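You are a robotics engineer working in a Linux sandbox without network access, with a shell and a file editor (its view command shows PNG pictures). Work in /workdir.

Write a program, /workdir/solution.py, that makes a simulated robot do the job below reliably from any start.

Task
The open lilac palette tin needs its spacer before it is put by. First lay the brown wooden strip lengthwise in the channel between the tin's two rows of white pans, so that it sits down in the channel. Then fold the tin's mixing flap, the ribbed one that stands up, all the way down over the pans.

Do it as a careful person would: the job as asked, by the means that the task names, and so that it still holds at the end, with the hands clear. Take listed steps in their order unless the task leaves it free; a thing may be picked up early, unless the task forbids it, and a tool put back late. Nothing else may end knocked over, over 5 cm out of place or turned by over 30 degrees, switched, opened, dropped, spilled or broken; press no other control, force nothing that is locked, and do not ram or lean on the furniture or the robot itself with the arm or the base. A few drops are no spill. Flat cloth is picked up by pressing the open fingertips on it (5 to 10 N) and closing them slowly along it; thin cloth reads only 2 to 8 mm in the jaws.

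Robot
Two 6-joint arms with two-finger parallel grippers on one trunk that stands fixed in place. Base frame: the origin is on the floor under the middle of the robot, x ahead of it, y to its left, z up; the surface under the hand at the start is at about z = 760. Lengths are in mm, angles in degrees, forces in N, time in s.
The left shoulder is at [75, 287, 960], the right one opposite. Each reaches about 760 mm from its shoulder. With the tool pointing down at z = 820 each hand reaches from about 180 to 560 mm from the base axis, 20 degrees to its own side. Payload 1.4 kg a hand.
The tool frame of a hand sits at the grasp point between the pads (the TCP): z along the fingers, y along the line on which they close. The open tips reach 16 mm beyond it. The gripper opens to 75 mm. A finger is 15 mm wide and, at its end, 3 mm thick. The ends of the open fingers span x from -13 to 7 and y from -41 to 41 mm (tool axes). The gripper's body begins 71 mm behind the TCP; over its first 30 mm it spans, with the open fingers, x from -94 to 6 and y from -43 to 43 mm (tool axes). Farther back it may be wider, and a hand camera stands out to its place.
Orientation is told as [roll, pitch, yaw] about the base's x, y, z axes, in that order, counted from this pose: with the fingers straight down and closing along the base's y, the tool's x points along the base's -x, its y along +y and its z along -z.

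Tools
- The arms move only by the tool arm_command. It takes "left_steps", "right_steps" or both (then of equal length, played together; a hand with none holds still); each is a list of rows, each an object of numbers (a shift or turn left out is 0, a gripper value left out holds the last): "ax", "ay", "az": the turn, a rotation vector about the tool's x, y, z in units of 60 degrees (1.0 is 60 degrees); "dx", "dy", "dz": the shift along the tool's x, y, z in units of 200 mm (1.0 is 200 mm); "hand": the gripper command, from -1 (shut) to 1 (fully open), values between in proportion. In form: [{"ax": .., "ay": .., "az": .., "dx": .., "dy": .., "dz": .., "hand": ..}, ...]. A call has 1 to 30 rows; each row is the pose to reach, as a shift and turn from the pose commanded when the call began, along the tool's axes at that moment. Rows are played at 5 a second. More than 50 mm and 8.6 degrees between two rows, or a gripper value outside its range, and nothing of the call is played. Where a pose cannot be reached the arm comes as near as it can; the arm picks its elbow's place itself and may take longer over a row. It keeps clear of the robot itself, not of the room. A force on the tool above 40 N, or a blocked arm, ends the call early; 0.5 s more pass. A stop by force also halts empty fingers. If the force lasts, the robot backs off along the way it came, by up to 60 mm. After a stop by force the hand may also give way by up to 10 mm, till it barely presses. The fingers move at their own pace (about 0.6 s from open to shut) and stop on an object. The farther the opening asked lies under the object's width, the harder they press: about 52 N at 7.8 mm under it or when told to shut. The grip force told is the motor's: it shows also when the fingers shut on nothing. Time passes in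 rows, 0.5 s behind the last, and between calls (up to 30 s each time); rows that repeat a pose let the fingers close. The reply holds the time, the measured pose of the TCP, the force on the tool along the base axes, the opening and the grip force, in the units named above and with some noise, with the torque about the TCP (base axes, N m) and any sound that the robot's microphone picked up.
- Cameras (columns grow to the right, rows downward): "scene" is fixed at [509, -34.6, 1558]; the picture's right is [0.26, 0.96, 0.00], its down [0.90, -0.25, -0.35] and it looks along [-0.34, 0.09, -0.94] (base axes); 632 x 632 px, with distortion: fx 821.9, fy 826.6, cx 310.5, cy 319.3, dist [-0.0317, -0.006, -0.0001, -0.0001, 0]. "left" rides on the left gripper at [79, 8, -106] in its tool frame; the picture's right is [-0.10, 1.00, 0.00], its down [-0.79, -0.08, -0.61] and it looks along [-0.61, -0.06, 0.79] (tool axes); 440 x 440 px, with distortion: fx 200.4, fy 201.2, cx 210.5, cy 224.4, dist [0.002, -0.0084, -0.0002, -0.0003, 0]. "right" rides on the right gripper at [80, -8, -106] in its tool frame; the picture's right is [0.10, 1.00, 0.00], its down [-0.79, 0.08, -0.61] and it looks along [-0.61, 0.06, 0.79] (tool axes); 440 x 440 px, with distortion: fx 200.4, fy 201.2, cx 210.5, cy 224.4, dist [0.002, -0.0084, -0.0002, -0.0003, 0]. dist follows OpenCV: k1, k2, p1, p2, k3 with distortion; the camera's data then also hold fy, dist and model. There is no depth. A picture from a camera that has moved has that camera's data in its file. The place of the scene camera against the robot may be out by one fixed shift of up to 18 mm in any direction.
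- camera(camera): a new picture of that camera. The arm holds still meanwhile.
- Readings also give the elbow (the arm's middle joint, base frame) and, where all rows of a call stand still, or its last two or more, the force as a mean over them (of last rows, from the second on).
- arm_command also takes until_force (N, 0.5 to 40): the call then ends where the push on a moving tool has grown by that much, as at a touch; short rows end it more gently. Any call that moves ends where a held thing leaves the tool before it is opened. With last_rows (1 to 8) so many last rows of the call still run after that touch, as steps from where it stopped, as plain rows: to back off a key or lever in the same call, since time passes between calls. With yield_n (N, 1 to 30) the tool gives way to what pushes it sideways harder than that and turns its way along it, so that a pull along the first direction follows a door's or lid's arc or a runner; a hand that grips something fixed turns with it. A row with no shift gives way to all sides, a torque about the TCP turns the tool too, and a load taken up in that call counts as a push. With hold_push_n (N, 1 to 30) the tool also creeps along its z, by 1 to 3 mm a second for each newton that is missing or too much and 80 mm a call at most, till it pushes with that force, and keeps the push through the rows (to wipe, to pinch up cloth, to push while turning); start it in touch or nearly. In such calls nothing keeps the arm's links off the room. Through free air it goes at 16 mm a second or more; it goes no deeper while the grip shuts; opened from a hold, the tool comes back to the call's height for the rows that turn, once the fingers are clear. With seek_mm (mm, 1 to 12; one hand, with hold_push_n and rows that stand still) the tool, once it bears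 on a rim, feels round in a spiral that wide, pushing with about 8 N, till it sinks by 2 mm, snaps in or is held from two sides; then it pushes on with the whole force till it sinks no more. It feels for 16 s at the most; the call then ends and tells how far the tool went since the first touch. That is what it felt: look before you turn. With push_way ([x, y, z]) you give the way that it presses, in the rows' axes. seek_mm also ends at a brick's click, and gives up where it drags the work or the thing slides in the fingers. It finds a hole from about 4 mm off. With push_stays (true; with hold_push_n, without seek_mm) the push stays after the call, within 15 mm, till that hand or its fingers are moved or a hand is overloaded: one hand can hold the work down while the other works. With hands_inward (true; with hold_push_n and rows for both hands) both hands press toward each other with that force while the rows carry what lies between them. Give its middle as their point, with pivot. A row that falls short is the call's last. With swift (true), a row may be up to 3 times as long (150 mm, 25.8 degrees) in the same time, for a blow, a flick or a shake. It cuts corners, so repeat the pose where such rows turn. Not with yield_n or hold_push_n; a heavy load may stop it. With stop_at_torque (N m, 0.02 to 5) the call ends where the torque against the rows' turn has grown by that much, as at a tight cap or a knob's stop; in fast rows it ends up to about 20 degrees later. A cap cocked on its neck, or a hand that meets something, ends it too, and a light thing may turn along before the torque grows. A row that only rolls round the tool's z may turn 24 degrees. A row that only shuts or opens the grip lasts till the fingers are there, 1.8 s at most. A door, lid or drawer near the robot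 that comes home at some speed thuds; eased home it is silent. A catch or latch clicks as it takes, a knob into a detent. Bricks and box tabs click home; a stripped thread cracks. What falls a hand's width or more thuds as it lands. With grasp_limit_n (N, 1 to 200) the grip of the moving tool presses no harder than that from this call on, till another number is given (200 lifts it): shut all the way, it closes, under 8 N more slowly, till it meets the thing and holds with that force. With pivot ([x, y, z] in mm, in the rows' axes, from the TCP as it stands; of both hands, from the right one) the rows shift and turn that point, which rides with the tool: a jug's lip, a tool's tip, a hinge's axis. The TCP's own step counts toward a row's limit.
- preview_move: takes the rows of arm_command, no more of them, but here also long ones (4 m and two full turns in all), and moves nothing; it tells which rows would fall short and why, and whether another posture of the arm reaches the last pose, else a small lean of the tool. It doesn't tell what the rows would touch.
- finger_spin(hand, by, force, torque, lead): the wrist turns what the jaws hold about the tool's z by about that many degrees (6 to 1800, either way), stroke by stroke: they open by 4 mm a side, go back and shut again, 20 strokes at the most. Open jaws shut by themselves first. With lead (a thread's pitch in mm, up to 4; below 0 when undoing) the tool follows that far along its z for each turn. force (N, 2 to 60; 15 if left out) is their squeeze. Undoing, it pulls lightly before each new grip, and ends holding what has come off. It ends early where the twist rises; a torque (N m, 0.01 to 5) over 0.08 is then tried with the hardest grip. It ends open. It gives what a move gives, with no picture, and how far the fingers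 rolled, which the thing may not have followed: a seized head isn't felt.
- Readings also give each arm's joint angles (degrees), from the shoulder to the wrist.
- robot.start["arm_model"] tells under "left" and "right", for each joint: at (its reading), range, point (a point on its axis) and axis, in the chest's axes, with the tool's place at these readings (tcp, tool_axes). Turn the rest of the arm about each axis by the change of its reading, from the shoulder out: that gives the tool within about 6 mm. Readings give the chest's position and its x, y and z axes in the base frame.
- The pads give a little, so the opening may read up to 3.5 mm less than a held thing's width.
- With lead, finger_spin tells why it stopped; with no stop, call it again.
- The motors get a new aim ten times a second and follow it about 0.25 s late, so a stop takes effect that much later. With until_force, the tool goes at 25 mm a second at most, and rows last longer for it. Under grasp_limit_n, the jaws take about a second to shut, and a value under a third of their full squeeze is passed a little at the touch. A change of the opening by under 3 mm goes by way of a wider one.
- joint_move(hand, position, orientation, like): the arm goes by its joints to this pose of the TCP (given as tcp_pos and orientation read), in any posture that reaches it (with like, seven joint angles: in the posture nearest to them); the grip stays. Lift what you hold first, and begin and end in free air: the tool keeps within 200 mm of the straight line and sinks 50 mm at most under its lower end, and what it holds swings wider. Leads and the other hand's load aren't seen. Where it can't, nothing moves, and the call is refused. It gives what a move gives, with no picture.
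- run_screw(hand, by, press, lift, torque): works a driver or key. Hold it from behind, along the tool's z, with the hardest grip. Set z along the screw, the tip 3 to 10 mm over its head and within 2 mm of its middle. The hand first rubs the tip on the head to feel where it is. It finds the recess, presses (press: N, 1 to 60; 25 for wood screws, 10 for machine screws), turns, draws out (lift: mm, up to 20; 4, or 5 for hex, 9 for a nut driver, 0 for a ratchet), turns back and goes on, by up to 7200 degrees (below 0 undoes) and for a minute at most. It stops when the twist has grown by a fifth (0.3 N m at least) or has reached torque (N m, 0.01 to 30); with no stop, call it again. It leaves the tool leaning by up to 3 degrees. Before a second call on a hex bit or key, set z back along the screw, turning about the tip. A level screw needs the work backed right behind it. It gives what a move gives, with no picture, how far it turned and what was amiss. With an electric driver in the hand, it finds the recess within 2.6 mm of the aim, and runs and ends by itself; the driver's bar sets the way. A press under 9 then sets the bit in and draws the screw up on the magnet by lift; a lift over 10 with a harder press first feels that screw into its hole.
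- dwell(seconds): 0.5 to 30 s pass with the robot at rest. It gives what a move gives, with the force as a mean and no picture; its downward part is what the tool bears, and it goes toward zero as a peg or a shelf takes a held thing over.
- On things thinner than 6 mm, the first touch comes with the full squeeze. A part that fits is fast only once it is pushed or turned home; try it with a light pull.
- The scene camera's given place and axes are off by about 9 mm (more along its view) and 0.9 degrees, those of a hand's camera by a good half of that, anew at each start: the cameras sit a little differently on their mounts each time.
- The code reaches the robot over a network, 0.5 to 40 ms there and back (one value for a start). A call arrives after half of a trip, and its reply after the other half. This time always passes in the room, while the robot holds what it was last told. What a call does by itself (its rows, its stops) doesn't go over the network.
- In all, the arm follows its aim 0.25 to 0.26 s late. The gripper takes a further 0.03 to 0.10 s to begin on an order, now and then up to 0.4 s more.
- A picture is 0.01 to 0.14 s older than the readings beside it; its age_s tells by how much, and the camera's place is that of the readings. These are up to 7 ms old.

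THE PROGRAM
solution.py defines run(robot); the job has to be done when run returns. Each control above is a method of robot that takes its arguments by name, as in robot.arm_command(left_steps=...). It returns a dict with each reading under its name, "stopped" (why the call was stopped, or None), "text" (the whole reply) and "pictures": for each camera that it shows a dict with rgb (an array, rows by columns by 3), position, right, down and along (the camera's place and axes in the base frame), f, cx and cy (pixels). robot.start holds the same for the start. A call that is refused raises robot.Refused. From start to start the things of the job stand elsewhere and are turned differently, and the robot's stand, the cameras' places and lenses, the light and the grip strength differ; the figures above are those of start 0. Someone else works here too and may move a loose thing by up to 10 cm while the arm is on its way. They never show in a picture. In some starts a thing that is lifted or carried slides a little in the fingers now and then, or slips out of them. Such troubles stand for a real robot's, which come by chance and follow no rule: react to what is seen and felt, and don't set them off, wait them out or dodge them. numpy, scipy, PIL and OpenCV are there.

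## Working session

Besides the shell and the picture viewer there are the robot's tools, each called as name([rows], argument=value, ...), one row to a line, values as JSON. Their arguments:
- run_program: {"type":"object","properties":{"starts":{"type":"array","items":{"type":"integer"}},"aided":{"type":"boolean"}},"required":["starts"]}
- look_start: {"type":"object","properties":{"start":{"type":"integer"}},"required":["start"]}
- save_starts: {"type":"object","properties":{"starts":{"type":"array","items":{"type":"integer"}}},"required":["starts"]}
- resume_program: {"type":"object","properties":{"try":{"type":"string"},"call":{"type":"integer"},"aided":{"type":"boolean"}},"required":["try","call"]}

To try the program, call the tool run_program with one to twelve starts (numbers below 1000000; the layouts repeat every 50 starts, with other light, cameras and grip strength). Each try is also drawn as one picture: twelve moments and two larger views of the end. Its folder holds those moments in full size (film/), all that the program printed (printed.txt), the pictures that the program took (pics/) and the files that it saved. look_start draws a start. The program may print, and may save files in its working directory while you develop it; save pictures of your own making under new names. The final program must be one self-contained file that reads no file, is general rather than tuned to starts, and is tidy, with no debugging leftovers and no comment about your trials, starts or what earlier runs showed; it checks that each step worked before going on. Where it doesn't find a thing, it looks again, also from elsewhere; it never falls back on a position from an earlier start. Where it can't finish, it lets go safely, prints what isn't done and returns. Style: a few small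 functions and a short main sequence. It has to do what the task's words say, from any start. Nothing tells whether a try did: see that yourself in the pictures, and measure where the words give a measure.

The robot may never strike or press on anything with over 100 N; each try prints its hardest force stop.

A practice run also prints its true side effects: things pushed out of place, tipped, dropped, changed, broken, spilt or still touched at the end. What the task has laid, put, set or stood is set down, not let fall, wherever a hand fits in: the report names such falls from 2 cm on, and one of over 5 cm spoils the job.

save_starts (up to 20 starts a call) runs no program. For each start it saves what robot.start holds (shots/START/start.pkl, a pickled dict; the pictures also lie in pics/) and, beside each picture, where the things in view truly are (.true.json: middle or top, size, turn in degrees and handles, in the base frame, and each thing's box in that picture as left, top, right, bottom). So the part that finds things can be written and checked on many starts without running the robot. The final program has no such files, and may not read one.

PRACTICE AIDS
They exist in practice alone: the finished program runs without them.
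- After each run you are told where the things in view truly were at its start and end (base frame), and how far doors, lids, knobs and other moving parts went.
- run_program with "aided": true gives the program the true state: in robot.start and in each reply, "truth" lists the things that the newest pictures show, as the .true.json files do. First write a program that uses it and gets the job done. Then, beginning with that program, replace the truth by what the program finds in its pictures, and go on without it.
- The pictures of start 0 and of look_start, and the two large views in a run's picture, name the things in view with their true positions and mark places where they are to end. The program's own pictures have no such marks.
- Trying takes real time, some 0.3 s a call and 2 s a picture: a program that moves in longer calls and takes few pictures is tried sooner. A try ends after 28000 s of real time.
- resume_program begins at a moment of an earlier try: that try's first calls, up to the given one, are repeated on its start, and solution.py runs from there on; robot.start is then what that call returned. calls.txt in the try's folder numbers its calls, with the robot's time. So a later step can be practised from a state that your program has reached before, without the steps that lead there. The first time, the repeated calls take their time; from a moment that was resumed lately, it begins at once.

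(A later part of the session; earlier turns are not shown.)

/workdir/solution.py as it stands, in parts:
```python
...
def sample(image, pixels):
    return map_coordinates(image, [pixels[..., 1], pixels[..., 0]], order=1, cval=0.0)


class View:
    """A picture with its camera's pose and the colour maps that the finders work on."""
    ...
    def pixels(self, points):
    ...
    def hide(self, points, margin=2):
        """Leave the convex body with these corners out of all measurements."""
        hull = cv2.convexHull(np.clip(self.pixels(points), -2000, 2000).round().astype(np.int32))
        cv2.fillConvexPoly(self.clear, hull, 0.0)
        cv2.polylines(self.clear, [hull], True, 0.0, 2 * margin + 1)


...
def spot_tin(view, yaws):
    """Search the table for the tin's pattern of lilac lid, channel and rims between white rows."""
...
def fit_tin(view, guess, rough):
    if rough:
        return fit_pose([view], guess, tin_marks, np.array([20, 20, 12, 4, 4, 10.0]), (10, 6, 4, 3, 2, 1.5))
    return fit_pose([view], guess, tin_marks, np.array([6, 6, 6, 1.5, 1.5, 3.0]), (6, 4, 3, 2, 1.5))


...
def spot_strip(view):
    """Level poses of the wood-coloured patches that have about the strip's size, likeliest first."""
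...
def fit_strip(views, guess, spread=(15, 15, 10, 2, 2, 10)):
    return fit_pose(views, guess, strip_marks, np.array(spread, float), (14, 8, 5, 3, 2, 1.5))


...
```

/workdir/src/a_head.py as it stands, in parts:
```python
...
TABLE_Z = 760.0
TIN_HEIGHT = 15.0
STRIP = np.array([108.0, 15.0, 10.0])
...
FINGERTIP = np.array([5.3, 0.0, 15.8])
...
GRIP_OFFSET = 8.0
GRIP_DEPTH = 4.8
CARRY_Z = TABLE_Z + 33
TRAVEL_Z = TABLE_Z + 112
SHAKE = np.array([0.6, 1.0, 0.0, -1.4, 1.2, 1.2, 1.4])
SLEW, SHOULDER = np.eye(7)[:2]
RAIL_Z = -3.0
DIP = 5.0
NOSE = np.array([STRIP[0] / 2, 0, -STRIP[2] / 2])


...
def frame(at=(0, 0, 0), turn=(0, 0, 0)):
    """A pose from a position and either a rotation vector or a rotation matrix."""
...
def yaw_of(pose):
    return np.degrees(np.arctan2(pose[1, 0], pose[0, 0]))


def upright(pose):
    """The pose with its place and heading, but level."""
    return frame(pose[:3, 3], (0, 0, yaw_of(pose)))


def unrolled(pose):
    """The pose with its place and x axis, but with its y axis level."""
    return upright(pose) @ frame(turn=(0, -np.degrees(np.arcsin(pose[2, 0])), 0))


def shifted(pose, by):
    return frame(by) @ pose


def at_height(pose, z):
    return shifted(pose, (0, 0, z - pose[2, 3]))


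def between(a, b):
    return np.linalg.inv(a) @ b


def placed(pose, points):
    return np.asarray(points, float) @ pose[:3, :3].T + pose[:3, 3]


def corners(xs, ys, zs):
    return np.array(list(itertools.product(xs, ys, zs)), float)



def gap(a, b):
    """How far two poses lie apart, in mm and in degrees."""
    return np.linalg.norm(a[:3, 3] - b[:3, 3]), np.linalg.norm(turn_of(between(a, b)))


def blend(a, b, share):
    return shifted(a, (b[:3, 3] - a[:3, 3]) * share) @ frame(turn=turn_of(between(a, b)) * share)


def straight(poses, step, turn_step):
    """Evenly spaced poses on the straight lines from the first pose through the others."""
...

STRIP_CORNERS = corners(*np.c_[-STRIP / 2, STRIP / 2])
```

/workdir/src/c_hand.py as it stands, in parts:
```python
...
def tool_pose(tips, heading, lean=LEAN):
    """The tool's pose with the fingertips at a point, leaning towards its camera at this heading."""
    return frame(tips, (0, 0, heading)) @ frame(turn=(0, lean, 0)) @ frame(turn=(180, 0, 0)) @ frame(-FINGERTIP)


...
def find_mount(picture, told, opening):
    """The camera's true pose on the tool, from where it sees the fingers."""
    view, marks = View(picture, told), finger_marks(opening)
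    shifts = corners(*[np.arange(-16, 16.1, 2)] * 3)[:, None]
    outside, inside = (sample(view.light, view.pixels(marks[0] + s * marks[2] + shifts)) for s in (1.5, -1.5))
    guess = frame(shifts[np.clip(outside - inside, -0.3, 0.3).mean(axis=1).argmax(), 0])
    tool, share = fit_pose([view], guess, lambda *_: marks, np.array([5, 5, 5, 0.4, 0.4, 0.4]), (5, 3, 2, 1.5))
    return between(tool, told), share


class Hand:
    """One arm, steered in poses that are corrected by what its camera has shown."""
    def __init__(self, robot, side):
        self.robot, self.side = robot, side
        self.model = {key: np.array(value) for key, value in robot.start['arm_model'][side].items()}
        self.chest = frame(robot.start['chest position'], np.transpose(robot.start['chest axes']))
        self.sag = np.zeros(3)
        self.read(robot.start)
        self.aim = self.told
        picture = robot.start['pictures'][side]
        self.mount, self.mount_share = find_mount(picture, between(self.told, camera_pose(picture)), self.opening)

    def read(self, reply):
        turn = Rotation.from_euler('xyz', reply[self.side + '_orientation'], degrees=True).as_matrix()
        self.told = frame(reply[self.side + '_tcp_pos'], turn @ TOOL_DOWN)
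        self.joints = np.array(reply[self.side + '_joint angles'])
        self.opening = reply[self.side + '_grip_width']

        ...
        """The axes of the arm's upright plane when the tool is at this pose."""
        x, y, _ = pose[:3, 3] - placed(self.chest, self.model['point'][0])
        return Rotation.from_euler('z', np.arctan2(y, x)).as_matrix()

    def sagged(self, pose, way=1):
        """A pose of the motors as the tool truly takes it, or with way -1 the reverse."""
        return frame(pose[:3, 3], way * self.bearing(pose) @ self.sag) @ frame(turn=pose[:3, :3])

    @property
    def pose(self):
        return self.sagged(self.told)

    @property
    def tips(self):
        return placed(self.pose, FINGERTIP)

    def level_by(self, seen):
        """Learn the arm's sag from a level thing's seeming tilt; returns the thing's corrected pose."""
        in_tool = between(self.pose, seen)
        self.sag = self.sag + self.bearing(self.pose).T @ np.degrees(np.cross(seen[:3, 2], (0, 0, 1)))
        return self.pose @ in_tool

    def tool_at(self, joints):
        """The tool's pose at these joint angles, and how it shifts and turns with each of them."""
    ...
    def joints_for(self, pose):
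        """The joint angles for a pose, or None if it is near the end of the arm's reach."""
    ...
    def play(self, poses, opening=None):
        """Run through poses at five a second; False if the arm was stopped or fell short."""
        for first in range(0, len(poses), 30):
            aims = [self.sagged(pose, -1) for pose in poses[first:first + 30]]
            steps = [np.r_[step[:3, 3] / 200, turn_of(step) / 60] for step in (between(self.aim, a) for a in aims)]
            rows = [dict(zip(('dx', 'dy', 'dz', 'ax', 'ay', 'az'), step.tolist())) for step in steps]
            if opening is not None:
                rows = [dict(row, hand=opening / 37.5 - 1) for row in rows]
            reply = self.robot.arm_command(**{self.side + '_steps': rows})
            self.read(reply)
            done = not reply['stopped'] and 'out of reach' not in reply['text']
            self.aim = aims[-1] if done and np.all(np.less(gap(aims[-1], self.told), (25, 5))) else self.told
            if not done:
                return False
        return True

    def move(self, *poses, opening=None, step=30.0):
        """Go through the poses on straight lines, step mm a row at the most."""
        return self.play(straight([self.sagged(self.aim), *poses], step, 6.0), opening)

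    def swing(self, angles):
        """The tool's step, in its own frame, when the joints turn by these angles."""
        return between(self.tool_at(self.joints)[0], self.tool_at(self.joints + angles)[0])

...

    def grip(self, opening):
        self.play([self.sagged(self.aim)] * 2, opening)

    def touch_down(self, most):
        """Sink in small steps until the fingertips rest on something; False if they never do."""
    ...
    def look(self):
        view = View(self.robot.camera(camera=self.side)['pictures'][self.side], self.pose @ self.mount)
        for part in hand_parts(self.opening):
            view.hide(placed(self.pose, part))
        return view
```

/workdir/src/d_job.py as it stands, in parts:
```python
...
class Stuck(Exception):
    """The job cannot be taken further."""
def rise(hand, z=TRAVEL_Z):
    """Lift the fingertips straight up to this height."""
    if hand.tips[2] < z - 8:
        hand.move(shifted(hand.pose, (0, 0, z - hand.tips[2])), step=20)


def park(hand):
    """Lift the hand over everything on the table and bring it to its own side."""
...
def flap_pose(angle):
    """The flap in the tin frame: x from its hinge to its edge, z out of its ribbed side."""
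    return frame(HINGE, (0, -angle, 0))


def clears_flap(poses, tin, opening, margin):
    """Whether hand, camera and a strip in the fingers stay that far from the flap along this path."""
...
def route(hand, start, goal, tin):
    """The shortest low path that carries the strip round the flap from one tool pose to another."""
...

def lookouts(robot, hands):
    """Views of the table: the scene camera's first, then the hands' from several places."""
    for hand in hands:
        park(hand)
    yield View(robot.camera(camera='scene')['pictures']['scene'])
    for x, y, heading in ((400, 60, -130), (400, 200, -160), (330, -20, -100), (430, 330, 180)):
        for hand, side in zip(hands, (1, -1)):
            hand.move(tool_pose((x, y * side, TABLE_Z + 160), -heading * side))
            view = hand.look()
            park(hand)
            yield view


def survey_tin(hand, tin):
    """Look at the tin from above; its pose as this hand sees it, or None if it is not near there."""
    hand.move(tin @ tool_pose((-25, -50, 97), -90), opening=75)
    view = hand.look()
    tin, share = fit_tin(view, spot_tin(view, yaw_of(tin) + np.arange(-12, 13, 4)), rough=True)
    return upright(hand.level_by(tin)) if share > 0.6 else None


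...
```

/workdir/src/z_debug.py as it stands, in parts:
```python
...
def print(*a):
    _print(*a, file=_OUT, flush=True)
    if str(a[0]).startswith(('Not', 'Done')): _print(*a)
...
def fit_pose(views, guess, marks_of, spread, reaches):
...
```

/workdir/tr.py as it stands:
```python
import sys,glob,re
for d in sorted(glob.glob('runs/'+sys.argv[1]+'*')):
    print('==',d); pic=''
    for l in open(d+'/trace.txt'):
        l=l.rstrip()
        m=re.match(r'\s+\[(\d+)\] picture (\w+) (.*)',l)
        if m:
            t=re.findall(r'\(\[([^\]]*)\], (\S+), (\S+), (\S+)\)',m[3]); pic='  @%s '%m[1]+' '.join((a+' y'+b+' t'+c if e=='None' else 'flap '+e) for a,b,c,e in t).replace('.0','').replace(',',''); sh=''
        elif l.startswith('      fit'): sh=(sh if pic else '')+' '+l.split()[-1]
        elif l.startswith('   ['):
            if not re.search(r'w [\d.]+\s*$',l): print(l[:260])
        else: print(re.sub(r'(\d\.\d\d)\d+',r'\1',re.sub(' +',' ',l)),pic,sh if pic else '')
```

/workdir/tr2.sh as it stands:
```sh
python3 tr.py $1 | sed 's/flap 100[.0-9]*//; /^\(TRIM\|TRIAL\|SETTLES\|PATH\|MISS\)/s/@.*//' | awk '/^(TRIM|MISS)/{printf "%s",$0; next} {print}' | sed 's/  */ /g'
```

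```bash
cd /workdir && sed -i 's/TRIM|SETTLES|MISS)\//TRIM|MISS)\//' tr2.sh && sh tr2.sh 014
```

```text
== runs/014_start0
CHOSE right @7 343 111 766 y-154 t0 0.62 0.65
PICK vision bottom 759.85 touch 761.75 @14 343 111 766 y-154 t0 0.97
PICK depth 4.40 @14 343 111 766 y-154 t0 0.97
PICK held [-7.4 -0.1 -2.4] @24 341 107 786 y-154 t1 1.00
TRIAL 0 12 4 -1.5 4 0.7 
SIGHT nose [ -1.5 -54.2 18.9] tail [-2.6 53.8 20.1] tips [-1.6 -7.9 26.9] roll -0.5 @26 407 -56 799 y-89 t2 1.00 0.91
SETTLES 1 [ -1. -54.3 4.8 -1.6 53.5 11.5] 
SIGHT nose [ -0.6 -52.5 -1.8] tail [-1. 55.2 6.1] tips [ 1.1 -7. 8.8] roll 11.8 @30 409 -55 782 y-90 t13 1.00 0.91
SIGHT nose [ -0.1 -53.2 -7. ] tail [ 1.4 54.7 -2.9] tips [ 0.7 -7.4 2.2] roll -0.5 @32 411 -55 775 y-90 t4 0.85 0.89
TRIAL 1 12 4 -3 4 0.7 
SIGHT nose [ 0.4 -54.2 10.7] tail [-1.7 53.6 15.6] tips [ 0.1 -8.2 20.3] roll 1.2 @34 408 -56 793 y-89 t3 1.00 0.92
SETTLES 2 [ -3.2 -55.4 6.1 -2.5 52.4 13.3] 
SIGHT nose [ -2. -52.7 -0.9] tail [-3. 55. 6.9] tips [-0.4 -7.2 9.7] roll 11.6 @40 407 -55 783 y-90 t12 1.00 0.89
SIGHT nose [ 0.4 -52.7 -7. ] tail [ 1.3 55.2 -2.6] tips [ 0.8 -6.9 2.3] roll -0.8 @42 411 -54 775 y-90 t4 0.75 0.93
TRIAL 2 12 0 -1.5 4 0.7 
SIGHT nose [ -1. -54.4 7.1] tail [-2.1 53.5 11.7] tips [-0.8 -8.3 16.5] roll 1.4 @44 407 -56 789 y-90 t3 1.00 0.90
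SETTLES 2 [ -1.7 -54.2 4.9 -1.1 53.8 5.2] 
SIGHT nose [ -2.3 -53.6 -0.7] tail [-2.7 54.4 -0.4] tips [-0.3 -7.3 6.6] roll 12.3 @50 407 -55 779 y-90 t12 1.00 0.84
SIGHT nose [ 0.1 -53.8 -5.6] tail [ 0.8 54.2 -4.9] tips [ 0.6 -7.7 2.2] roll -0.7 @52 410 -55 775 y-90 t2 0.93 0.88
TRIAL 3 8 4 -1.5 4 0.7 
SIGHT nose [ -2.5 -55.9 11.6] tail [-3.4 52.1 11.2] tips [-2.2 -9.3 18.9] roll 0.7 @54 407 -57 791 y-90 t1 1.00 0.92
SETTLES 3 [ -0.9 -54.1 6.2 -0.5 53.7 13.4] 
SIGHT nose [ -0.9 -52.4 -2.7] tail [-1.4 55.3 5.3] tips [ 0.4 -6.9 8. ] roll 7.7 @62 409 -55 781 y-90 t10 1.00 0.89
SIGHT nose [ 0.2 -52.8 -7.1] tail [ 1.3 55.1 -2.4] tips [ 0.7 -7. 2.3] roll -0.7 @64 412 -54 775 y-90 t4 0.77 0.88
TRIAL 4 12 4 0 4 0.7 
SIGHT nose [ -0.6 -53.4 8.5] tail [-2.9 54.5 13.4] tips [-1. -7.3 18.1] roll 1.3 @66 408 -55 791 y-89 t4 1.00 0.85
SETTLES 2 [ -0. -53.3 7.8 -0.1 54.4 15.9] 
SIGHT nose [ 1.7 -53.7 1.8] tail [ 2. 54. 9.3] tips [ 4. -8.1 12.2] roll 11.5 @72 413 -56 785 y-90 t12 1.00 0.91
SIGHT nose [ 2.6 -53.9 0.1] tail [ 6.3 54. 2.9] tips [ 4. -7.9 8.7] roll -1.1 @74 415 -56 781 y-91 t3 0.72 0.82
TRIAL 5 12 4 -1.5 4 0.7 
SIGHT nose [ -2.3 -54. 8.5] tail [-3.5 53.9 12. ] tips [-2.4 -7.9 17.4] roll 0.4 @76 408 -56 790 y-89 t3 0.95 0.88
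SETTLES 2 [ -1.4 -54.1 5.9 -1.4 53.6 13.4] 
SIGHT nose [ -1.2 -54.2 -1.7] tail [-0.6 53.5 5.1] tips [ 1. -8.7 8.4] roll 11.4 @82 412 -56 781 y-90 t13 0.97 0.94
SIGHT nose [ 0.3 -53.1 -7.6] tail [ 1.5 54.8 -2.5] tips [ 0.9 -7.5 1.9] roll -0.5 @84 414 -55 775 y-90 t4 0.79 0.87
 [98] r 237.3 [423.9, -72.6, 793.4] [0.8, -20.9, 90.6] F [-4.6, -2.6, 2.4] w 0.0 ['heard: thud']
FLAP tips [ 15. -19.6 6.8] @96 411 -55 770 y-90 t0 flap 7.3 
cpu 26.15 @110 411 -55 770 y-90 t0 flap -0 
```

```bash
cd /workdir && grep -E "^\s+\[(8[3-9]|9[0-9]|10[0-9])\]" runs/014_start0/trace.txt | cut -c1-170; python3 show.py 3.0 4 plain crop=100,70,260,270 '014*:87,89,92,107' '013*:183,185,188,202'
```

```text
   [83] r 221.1 [415.0, -61.6, 791.0] [3.1, -25.0, 90.0] F [-2.1, -0.5, 1.5] w 14.0  
   [84] picture right [([414.0, -55.0, 775.0], -90.0, 4, None), ([372.0, -54.0, 809.0], None, None, 100.5)]
   [85] r 222.9 [415.4, -61.9, 791.4] [3.0, -24.9, 90.0] F [1.3, 0.4, -0.1] w 20.9  
   [86] r 224.3 [413.2, -63.5, 815.3] [3.6, -24.5, 89.8] F [-0.8, 0.3, -1.9] w 20.9  
   [87] picture right [([411.0, -55.0, 770.0], -90.0, 0, None), ([372.0, -54.0, 809.0], None, None, 100.5)]
   [88] r 225.5 [417.6, -138.3, 810.7] [3.0, -22.4, 90.7] F [5.2, 2.9, -2.6] w 20.9  
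   [89] picture right [([411.0, -55.0, 770.0], -90.0, 0, None), ([372.0, -54.0, 809.0], None, None, 100.5)]
   [90] r 226.8 [415.9, -137.9, 882.7] [3.5, -22.2, 90.7] F [-0.8, -1.0, -2.0] w 20.9  
   [91] r 227.8 [391.8, -103.5, 884.2] [3.1, -22.1, 90.9] F [6.2, 1.6, 0.9] w 74.7  
   [92] picture right [([411.0, -55.0, 770.0], -90.0, 0, None), ([372.0, -54.0, 809.0], None, None, 100.5)]
   [93] r 229.6 [330.3, -74.0, 880.7] [2.0, -20.9, 90.7] F [4.6, 2.6, 0.5] w 0.0  
   [94] r 230.5 [339.7, -70.3, 836.9] [1.1, -21.4, 90.9] F [1.0, 0.1, 2.7] w 0.0  
   [95] r 235.8 [421.7, -73.6, 799.2] [1.1, -20.8, 90.6] F [-4.5, -1.7, 1.3] w 0.0  
   [96] picture right [([411.0, -55.0, 770.0], -90.0, 0, None), ([412.0, -54.0, 781.0], None, None, 7.3)]
   [97] r 236.6 [422.8, -73.1, 795.6] [1.0, -20.8, 90.6] F [-2.2, -0.8, 0.7] w 0.0  
   [98] r 237.3 [423.9, -72.6, 793.4] [0.8, -20.9, 90.6] F [-4.6, -2.6, 2.4] w 0.0  ['heard: thud']
   [99] r 238.1 [423.9, -72.5, 793.3] [0.8, -20.9, 90.6] F [-1.1, -0.6, 3.5] w 0.0  
   [100] r 238.8 [424.0, -72.4, 793.2] [0.8, -20.9, 90.6] F [0.3, 0.0, 4.9] w 0.0  
   [101] picture right [([411.0, -55.0, 770.0], -90.0, 0, None), ([413.0, -54.0, 777.0], None, None, -0.0)]
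   [102] r 239.8 [421.2, -73.1, 816.2] [1.7, -20.4, 90.4] F [2.3, 1.0, -2.8] w 0.0  
   [103] picture right [([411.0, -55.0, 770.0], -90.0, 0, None), ([413.0, -54.0, 777.0], None, None, -0.0)]
   [104] r 241.0 [411.8, -142.2, 809.3] [1.4, -20.7, 90.4] F [1.6, 1.7, -0.6] w 74.6  
   [105] picture right [([411.0, -55.0, 770.0], -90.0, 0, None), ([413.0, -54.0, 777.0], None, None, -0.0)]
   [106] r 242.2 [384.8, -105.1, 879.4] [1.7, -21.0, 90.7] F [-3.7, -3.5, -2.5] w 74.6  
   [107] picture right [([411.0, -55.0, 770.0], -90.0, 0, None), ([413.0, -54.0, 777.0], None, None, -0.0)]
   [108] r 243.0 [384.3, -106.4, 883.7] [2.3, -20.8, 90.3] F [-5.3, -3.2, -2.9] w 74.6  
   [109] r 245.8 [301.4, -367.3, 947.4] [2.0, -10.8, 30.0] F [-0.2, 1.5, -1.6] w 74.6  
```

View /workdir/tmp/a.png

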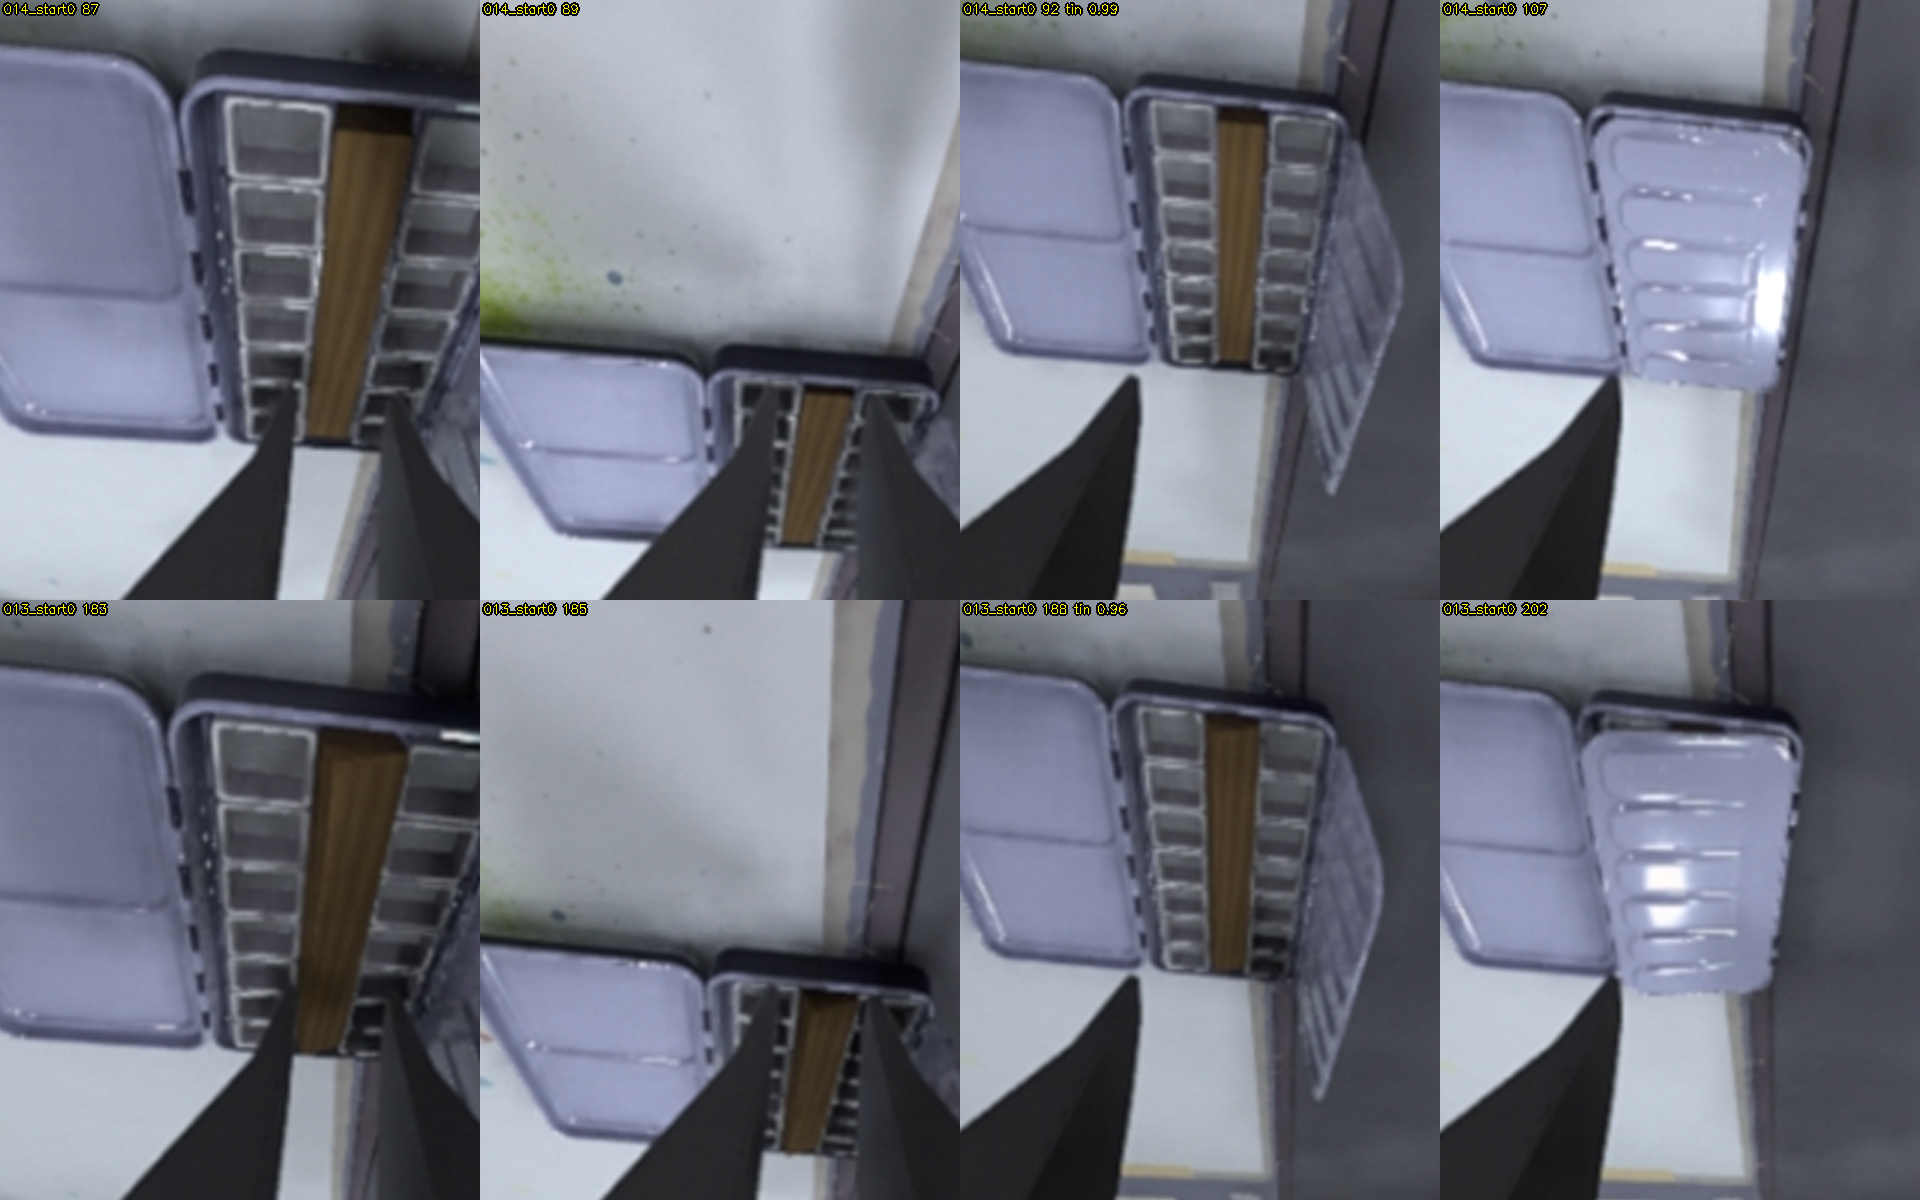

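```bash
cd /workdir && python3 - <<'EOF'
s=open('src/a_head.py').read()
s=s.replace("\nSLEW, SHOULDER = np.eye(7)[:2]\nRAIL_Z = -3.0\nDIP = 5.0\nNOSE = np.array([STRIP[0] / 2, 0, -STRIP[2] / 2])","")
s=s.replace("STRIP_CORNERS = corners(*np.c_[-STRIP / 2, STRIP / 2])","STRIP_CORNERS = corners(*np.c_[-STRIP / 2, STRIP / 2])\nSTRIP_ENDS = corners(STRIP[0] * np.array([0.5, -0.5]), [0], [-STRIP[2] / 2])")
s=s.replace("float)\n\n\n\ndef gap","float)\n\n\ndef gap")
open('src/a_head.py','w').write(s)

s=open('src/c_hand.py').read()
a=s.index("    def swing(self"); b=s.index("    def grip(self")
s=s[:a]+'''    def shaken(self, poses, sizes):
        """The poses with a shake of all joints added, which keeps their friction from sticking."""
        here = self.tool_at(self.joints)[0]
        return [pose @ between(here, self.tool_at(self.joints + (-1) ** i * size * SHAKE)[0])
                for i, (pose, size) in enumerate(zip(poses, sizes))]

    def settle(self, pose):
        """Come exactly to the pose, with a fading shake."""
        sizes = np.r_[np.linspace(1.5, 0.2, 22), 0]
        self.play(straight([self.sagged(self.aim), pose], 12.0, 4.0) + self.shaken([pose] * len(sizes), sizes))
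        self.aim = blend(self.aim, self.told, 0.5)

    def glide(self, *poses):
        """Go slowly through the poses with a light shake, so that the tool does not trail them."""
        path = [blend(a, b, (i + 1) / 14) for a, b in zip(poses, poses[1:]) for i in range(14)]
        return self.play(self.shaken(path, [0.7] * len(path)) + path[-1:])

'''+s[b:]
s=s.replace("        self.sag = np.zeros(3)\n","        self.sag = np.zeros(3)\n        self.shut = False\n")
s=s.replace("                rows = [dict(row, hand=opening / 37.5 - 1) for row in rows]\n","                rows = [dict(row, hand=opening / 37.5 - 1) for row in rows]\n                self.shut = opening == 0\n")
s=s.replace('''    def level_by(self''','''    @property
    def holding(self):
        return self.shut and self.opening > 5

    def level_by(self''')
s=s.replace("        self.mount, self.mount_share = find_mount(","        self.mount = find_mount(")
s=s.replace("    tool, share = fit_pose([view], guess, lambda","    tool, _ = fit_pose([view], guess, lambda").replace("    return between(tool, told), share","    return between(tool, told)")
open('src/c_hand.py','w').write(s)

s=open('src/d_job.py').read()
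a=s.index("def survey_tin(")
s=s[:a]+'''def tin_in(view):
    """The tin's rough pose in this view, or None."""
    tin, share = fit_tin(view, spot_tin(view, range(-40, 41, 8)), rough=True)
    return at_height(upright(tin), TABLE_Z + TIN_HEIGHT) if share > 0.4 else None


def look_down(hand, tin):
    rise(hand)
    hand.move(tin @ tool_pose((-25, -50, 97), -90), opening=75)
    return hand.look()


def survey_tin(hand, tin):
    """Look at the tin from above; its pose as this hand sees it, or None if it is not near there."""
    view = look_down(hand, tin)
    tin, share = fit_tin(view, spot_tin(view, yaw_of(tin) + np.arange(-12, 13, 4)), rough=True)
    return upright(hand.level_by(tin)) if share > 0.6 else None


def find_tin(robot, hands):
    """The tin's pose for the right hand, and its rough pose as it was first seen."""
    for view in lookouts(robot, hands):
        rough = tin_in(view)
        if rough is not None:
            tin = survey_tin(hands[1], rough)
            if tin is not None:
                return tin, rough
            park(hands[1])
    raise Stuck('the tin was not found')


def tin_moved(robot, rough):
    now = tin_in(scene_view(robot))
    print('MOVED', None if now is None else gap(now, rough))
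    return now is not None and gap(now, rough)[0] > 12


def strip_in(view):
    """The strip's pose in this view, lying flat or on edge, or None."""
    for guess in spot_strip(view)[:3]:
        for roll in (0, 90):
            strip, share = fit_strip([view], guess @ frame(turn=(roll, 0, 0)))
            if share > 0.55:
                return strip
    return None


def find_strip(robot, hands):
    for view in lookouts(robot, hands):
        strip = strip_in(view)
        if strip is not None:
            return at_height(upright(strip), TABLE_Z + STRIP[2] / 2)
    raise Stuck('the strip was not found')


def covered(view, colour, tin, xs):
    """The share of these lines along the tin's pans that shows the colour."""
    points = placed(tin, corners(xs, np.arange(-45, 46, 3), [2]))
    return sample(colour.astype(float), view.pixels(points)).mean()


# ---------------------------------------------------------------- handling the strip

def grip_pose(strip, z):
    """The tool's pose astride the strip, its camera over the strip's +x end, the fingertips at height z."""
    pose = unrolled(strip) @ tool_pose((GRIP_OFFSET, 0, 0), 0)
    return shifted(pose, (0, 0, z - placed(pose, FINGERTIP)[2]))


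def carry_goal(hand, tin):
    """The left hand takes the strip to the front of the flap, the right hand to the channel's end."""
    x, y, yaw = (-125, 20, 90) if hand.side == 'left' else (0, -142, -90)
    return grip_pose(tin @ frame((x, y, 0), (0, 0, yaw)), CARRY_Z)


def choose_grip(hands, strip, tin):
    """A hand that can take the strip and carry it on, and the strip's pose turned to suit it."""
    ends = [strip, strip @ frame(turn=(0, 0, 180))]
    for margin, hand in itertools.product((18, 3), hands[::-1]):
        goal = carry_goal(hand, tin)
        for end in sorted(ends, key=lambda end: gap(grip_pose(end, CARRY_Z), goal)[1]):
            column = [grip_pose(end, z) for z in (TRAVEL_Z, strip[2, 3])]
            if (all(hand.joints_for(pose) is not None for pose in column) and clears_flap(column, tin, 30, margin)
                    and route(hand, grip_pose(end, CARRY_Z), goal, tin)):
                return hand, end
    raise Stuck('no hand can get at the strip')


def approach(hand, strip):
    """Bring the open fingers down over the strip by sight; its exact pose, or None if it is not there."""
    hand.move(grip_pose(strip, TRAVEL_Z), opening=34)
    hand.move(grip_pose(strip, TABLE_Z + 60))
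    seen = strip_in(hand.look())
    if seen is None:
        return None
    seen = seen if seen[:3, 0] @ strip[:3, 0] > 0 else seen @ frame(turn=(0, 0, 180))
    if np.any(np.greater(gap(upright(seen), strip), (45, 15))):
        return None
    for above in (22, 7):
        hand.settle(grip_pose(seen, seen[2, 3] + above))
        last, (seen, share) = seen, fit_strip([hand.look()], seen)
        if share < 0.55:
            return None
    return unrolled(seen)


def pick(hand, strip):
    """Grip the strip by its upper half and lift it; its pose in the tool frame, or None."""
    strip = approach(hand, strip)
    if strip is None:
        return None
    hand.move(grip_pose(strip, strip[2, 3] - 4))
    hand.touch_down(24)
    print('PICK', hand.side, 'touch - vision', hand.tips[2] - strip[2, 3] + 5)
    height = hand.tips[2] + STRIP[2] - GRIP_DEPTH
    for k in range(6):
        hand.settle(grip_pose(strip, height))
        if abs(hand.tips[2] - height) < 0.9:
            break
    hand.grip(0)
    held = between(hand.pose, strip)
    print('PICK settles', k + 1, 'depth', GRIP_DEPTH - hand.tips[2] + height, 'width', hand.opening)
    hand.move(shifted(hand.pose, (0, 0, CARRY_Z + 5 - hand.tips[2])), step=10)
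    strip, share = fit_strip([hand.look()], hand.pose @ held, (5, 10, 1, 2, 3, 5))
    print('PICK held', placed(tool_pose((0, 0, 0), 0) @ np.linalg.inv(hand.pose), strip[:3, 3]))
    return between(hand.pose, strip) if hand.holding and hand.opening > 12 and share > 0.55 else None


def carry(hand, tin):
    """Take the held strip low over the table to this hand's goal; False if it does not get there."""
    rise(hand, CARRY_Z + 3)
    path = route(hand, hand.pose, carry_goal(hand, tin), tin)
    return path is not None and all(hand.holding and hand.move(pose) for pose in path) and hand.holding


def let_go(hand):
    """Set down what the hand holds, open it and lift it clear."""
    if hand.holding:
        hand.touch_down(60)
    if hand.shut:
        hand.grip(hand.opening + 8)
    rise(hand)


def sight(hand, tin, held):
    """The tin's pose and the held strip's pose in the tool frame from one picture, or None."""
    view = hand.look()
    strip, strip_share = fit_strip([view], hand.pose @ held, (5, 2, 0.3, 0.5, 2, 1))
    view.hide(placed(strip, STRIP_CORNERS))
    tin, tin_share = fit_tin(view, tin, rough=False)
    print('SIGHT', placed(between(tin, strip), STRIP_ENDS).ravel(), 'tips', placed(between(tin, hand.pose), FINGERTIP)[2])
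    if min(strip_share, tin_share) < 0.55 or not hand.holding:
        return None
    return tin, between(hand.pose, strip)


def channel_pose(tin, held, x, z, roll, dip):
    """The tool's pose with the strip's underside at x and z, its lid-side edge and near end lowered."""
    underside = tin @ frame((x, 0, z), (0, 0, -90)) @ frame(turn=(0, dip, 0)) @ frame(turn=(-roll, 0, 0))
    return underside @ frame((0, 0, STRIP[2] / 2)) @ np.linalg.inv(held)


def insert(hand, tin, held):
    """Lower one edge of the strip into the channel, slide it against the wall and level it there."""
    hand.move(grip_pose(tin @ frame(turn=(0, 0, -90)), CARRY_Z))
    for x in (-2.3, -3.2, -1.6, -2.3):
        for turn in range(5):
            seen = sight(hand, tin, held)
            if seen is None:
                return False
            tin, now = seen
            ends = placed(between(tin, hand.pose @ now), STRIP_ENDS)
            if turn == 4 or (turn and np.abs(ends[:, 0] - x).max() < 1 and abs(ends[:, 1].mean()) < 2.5):
                break
            hand.settle(channel_pose(tin, now, x, 10, 12, 4))
        steps = ((x, 10, 12, 4), (x, -0.5, 12, 4), (4, -7, 6, 4), (1.5, -9, 0, 2))
        hand.glide(*[channel_pose(tin, now, *step) for step in steps])
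        seen = sight(hand, tin, now)
        if seen is None:
            return False
        if placed(between(seen[0], hand.pose @ seen[1]), STRIP_ENDS)[0, 2] < -4.7:
            hand.grip(19)
            return True
        hand.glide(hand.pose, shifted(hand.pose, (0, 0, 12)))
    return False


def strip_height(hand, tin):
    """Press on the strip in the channel; how far it stands over the pans, or None if it is not there."""
    view = hand.look()
    print('WOOD', covered(view, view.wood, tin, [0]))
    if covered(view, view.wood, tin, [0]) < 0.7:
        return None
    hand.move(tin @ tool_pose((0, -8, 60), -90), opening=5)
    hand.settle(tin @ tool_pose((0, -8, 14), -90))
    hand.touch_down(36)
    seen, share = fit_tin(hand.look(), tin, rough=False)
    print('TOP', placed(np.linalg.inv(seen), hand.tips), 'by survey', placed(np.linalg.inv(tin), hand.tips))
    return placed(np.linalg.inv(seen if share > 0.55 else tin), hand.tips)[2]


def pull_out(hand, tin):
    """Grip a strip that stands crooked in the channel."""
    astride = tin @ tool_pose((0, -8, 12), -90)
    hand.move(shifted(astride, (0, 0, 6)), opening=20)
    hand.settle(astride)
    hand.touch_down(32)
    hand.grip(0)


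def bring(hand, tin, held):
    """Take the strip one stage on: to the other hand, onto its broad side, or into the channel."""
    if not carry(hand, tin) or hand.side == 'left':
        return
    if hand.opening < 12:
        tips = frame(hand.tips)
        hand.move(tips @ frame(turn=-46 * tin[:3, 1]) @ np.linalg.inv(tips) @ hand.pose)
    elif held is not None and not insert(hand, tin, held) and hand.holding:
        carry(hand, tin)


def lay_strip(robot, hands):
    """Get the strip seated in the channel; returns the tin's pose."""
    tin, rough = find_tin(robot, hands)
    for _ in range(10):
        hand, height = hands[1], strip_height(hands[1], tin)
        if height is not None and height < 3.8:
            return tin
        if height is not None and height < 9:
            pull_out(hand, tin)
            bring(hand, tin, None)
        else:
            hand, strip = choose_grip(hands, find_strip(robot, hands), tin)
            held = pick(hand, strip)
            if hand.holding and not tin_moved(robot, rough):
                bring(hand, tin, held)
        let_go(hand)
        tin, rough = find_tin(robot, hands)
    raise Stuck('the strip would not go into the channel')


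# ---------------------------------------------------------------- the flap

def fold_flap(hand, tin):
    """Push the flap over from behind, press it home and check that it lies on the pans."""
    behind = lambda angle, radius=50: tin @ tool_pose(placed(flap_pose(angle), (radius, -20, 8)), -90)
    for start in (120, 150, 120):
        outside = behind(start, 76)
        rise(hand)
        hand.move(shifted(outside, (0, 0, TRAVEL_Z - placed(outside, FINGERTIP)[2])), opening=5)
        hand.move(outside, behind(start))
        hand.move(*[behind(angle) for angle in range(start, 0, -15)], step=5)
        hand.move(shifted(behind(0), (0, 0, -7)), step=1.5)
        hand.touch_down(24)
        height = placed(np.linalg.inv(tin), hand.tips)[2]
        view = look_down(hand, tin)
        print('FLAP', height, 'wood', covered(view, view.wood, tin, [0]), 'lilac', covered(view, view.lilac, tin, [-18, 0, 18]))
        if height < 9 and covered(view, view.wood, tin, [0]) < 0.1 and covered(view, view.lilac, tin, [-18, 0, 18]) > 0.5:
            return
        seen = survey_tin(hand, tin)
        tin = tin if seen is None else seen
    raise Stuck('the flap would not go all the way down')


def run(robot):
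    hands = Hand(robot, 'left'), Hand(robot, 'right')
    undone = 'the strip is not laid and the flap is not folded'
    try:
        tin = lay_strip(robot, hands)
        undone = 'the strip is laid, but the flap is not folded'
        fold_flap(hands[1], tin)
        print('Done: the strip lies in the channel and the flap is down.')
    except (Stuck, robot.Refused) as reason:
        print(f'Not done: {undone} ({reason}).')
    for hand in hands:
        let_go(hand)
        park(hand)
'''
s=s.replace("    yield View(robot.camera(camera='scene')['pictures']['scene'])","    yield scene_view(robot)")
s=s.replace("def lookouts(","def scene_view(robot):\n    return View(robot.camera(camera='scene')['pictures']['scene'])\n\n\ndef lookouts(")
open('src/d_job.py','w').write(s)
EOF
cat > build.sh <<'EOF'
cat src/[a-d]_*.py $1 src/z_debug.py > solution.py; python3 -c "import ast;ast.parse(open('solution.py').read())"; python3 -m pyflakes solution.py 2>/dev/null | head
EOF
sh build.sh
```

```text
(no output)
```

run_program(starts=[12], aided=true)

```text
start 12: the program ran to its end; ended at 196 s after 132 calls; force stops 0; side effects: none; picture: runs/015_start12/film.png
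truly, at the start (base frame, mm): wooden strip middle [412.0, 163.0, 765.0], turned 38.0 degrees; pan rack channel top [509.0, -5.0, 765.0], turned -90.0 degrees; mixing flap middle [469.0, -5.0, 809.0], turned to 100.0 degrees (shut 0.0, open 184.0); half pan middle [490.0, -55.0, 770.0], turned -90.0 degrees; half pan middle [490.0, -38.0, 770.0], turned -90.0 degrees; half pan middle [490.0, -22.0, 770.0], turned -90.0 degrees; half pan middle [490.0, -5.0, 770.0], turned -90.0 degrees; half pan middle [490.0, 12.0, 770.0], turned -90.0 degrees; half pan middle [490.0, 28.0, 770.0], turned -90.0 degrees; steel ruler middle [510.0, 540.0, 761.0], turned -89.0 degrees; palette tin middle [509.0, -5.0, 769.0], turned -90.0 degrees; pan rack middle [509.0, -5.0, 768.0], turned -90.0 degrees; half pan middle [490.0, 45.0, 770.0], turned -90.0 degrees; half pan middle [527.0, -55.0, 770.0], turned -90.0 degrees; half pan middle [527.0, -39.0, 770.0], turned -90.0 degrees; half pan middle [527.0, -22.0, 770.0], turned -90.0 degrees
truly, at the end (base frame, mm): wooden strip middle [504.0, -6.0, 772.0], turned -91.0 degrees; pan rack channel top [505.0, -7.0, 765.0], turned -91.0 degrees; mixing flap middle [467.0, -6.0, 809.0], turned to 100.1 degrees (shut 0.0, open 184.0); steel ruler middle [510.0, 540.0, 761.0], turned -89.0 degrees; pencil middle [555.0, 519.0, 763.0], turned -93.0 degrees; paint tube middle [653.0, -363.0, 769.0], turned -86.0 degrees; paint tube middle [652.0, -339.0, 769.0], turned -91.0 degrees; half pan middle [486.0, -56.0, 770.0], turned -91.0 degrees; paint tube middle [652.0, -283.0, 769.0], turned -89.0 degrees; paint tube middle [657.0, -308.0, 769.0], turned -86.0 degrees; paint tube middle [662.0, -387.0, 769.0], turned -78.0 degrees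; paint tube middle [654.0, -256.0, 769.0], turned -90.0 degrees; half pan middle [488.0, 44.0, 770.0], turned -91.0 degrees; watercolour paper sheet middle [645.0, 500.0, 760.0]; half pan middle [486.0, -39.0, 770.0], turned -91.0 degrees; paint tube middle [650.0, -224.0, 769.0], turned -87.0 degrees
truly, parts that move: mixing flap turns from 0 (shut) to 184 (open) degrees: 100 at the start, 100 to 100.1 on the way, 100.1 at the end; palette lid turns from 0 (shut) to 180 (open) degrees: 180 at the start, 180 to 180 on the way, 180 at the end; pan rack spring tab turns from -5 (shut) to 12 (open) degrees: -1.3 at the start, -1.4 to -1.3 on the way, -1.4 at the end; pan rack spring tab turns from -5 (shut) to 12 (open) degrees: -1.3 at the start, -1.3 to -1.3 on the way, -1.3 at the end; pan rack spring tab turns from -5 (shut) to 12 (open) degrees: -1.3 at the start, -1.3 to -1.3 on the way, -1.3 at the end; pan rack spring tab turns from -5 (shut) to 12 (open) degrees: -1.3 at the start, -1.3 to -1.3 on the way, -1.3 at the end; pan rack spring tab turns from -5 (shut) to 12 (open) degrees: -1.2 at the start, -1.2 to -1.2 on the way, -1.2 at the end; pan rack spring tab turns from -5 (shut) to 12 (open) degrees: -1.3 at the start, -1.3 to -1.3 on the way, -1.3 at the end
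Not done: the strip is not laid and the flap is not folded (no hand can get at the strip).
```

```bash
cd /workdir && sh tr2.sh 015
```

```text
== runs/015_start12
WOOD 0.0 @6 412 163 765 y38 t0 
PICK left touch - vision -0.46 @15 412 163 765 y38 t0 1.00
PICK settles 1 depth 4.60 width 13.5 @15 412 163 765 y38 t0 1.00
PICK held [-8.6 0.3 -0.3] @24 409 165 791 y38 t1 1.00
MOVED (np.float64(1.74), np.float64(0.22)) @25 409 165 791 y38 t1 0.60
WOOD 0.0 @44 383 27 765 y-87 t0 
PICK left touch - vision 1.41 @53 383 27 765 y-87 t0 1.00
PICK settles 1 depth 4.40 width 14.0 @53 383 27 765 y-87 t0 1.00
PICK held [-6.5 0.5 -2. ] @61 379 30 787 y-87 t1 1.00
MOVED (np.float64(0.64), np.float64(0.16)) @62 379 30 787 y-87 t1 0.51
WOOD 0.0 @81 380 29 765 y-86 t0 
PICK right touch - vision 2.34 @90 380 29 765 y-86 t0 1.00
PICK settles 2 depth 4.00 width 13.7 @90 380 29 765 y-86 t0 1.00
PICK held [-9. -0.8 -3.3] @99 378 26 782 y-87 t2 1.00
MOVED (np.float64(0.68), np.float64(0.14)) @100 378 27 783 y-87 t1 0.50
SIGHT [ 2.4 -51. 11.4 0.7 57. 12.2] tips 20.00 @104 511 -3 792 y-89 t1 1.00 0.94
 [105] r 162.5 [517.6, 2.7, 827.2] [3.2, -27.2, 91.6] F [-5.7, -3.1, 3.5] w 13.7 ["right hand out of reach, approached as far as the arm can: row 4 (row 4: the arm can't take that pose from this posture; short by 3.0 mm and 4.0 degrees)"]
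SIGHT [ 11. -51.1 20.3 6.3 56.5 27.5] tips 31.47 @106 490 -13 781 y-90 t10 1.00 0.18
 [118] r 173.4 [509.3, 0.3, 830.7] [5.1, -26.8, 90.7] F [-5.8, -3.3, 1.1] w 21.7 ["right hand out of reach, approached as far as the arm can: row 4 (row 4: the arm can't take that pose from this posture; short by 18.0 mm and 0.0 degrees)"]
 [119] r 174.2 [503.8, -2.6, 820.6] [7.0, -25.9, 89.9] F [-7.1, -5.0, -2.7] w 21.7 ["right hand out of reach, approached as far as the arm can: row 1 (row 1: the arm can't take that pose from this posture; short by 10.0 mm and 0.0 degrees)"]
WOOD 1.0 @124 504 -6 772 y-91 t90 
TOP [-3. -8.1 18.6] by survey [-0. -8. 21.2] @129 504 -6 772 y-91 t90 0.91
Not done: the strip is not laid and the flap is not folded (no hand can get at the strip). @132 504 -6 772 y-91 t90 0.35 0.55
cpu 18.86 @132 504 -6 772 y-91 t90 0.35 0.55
```

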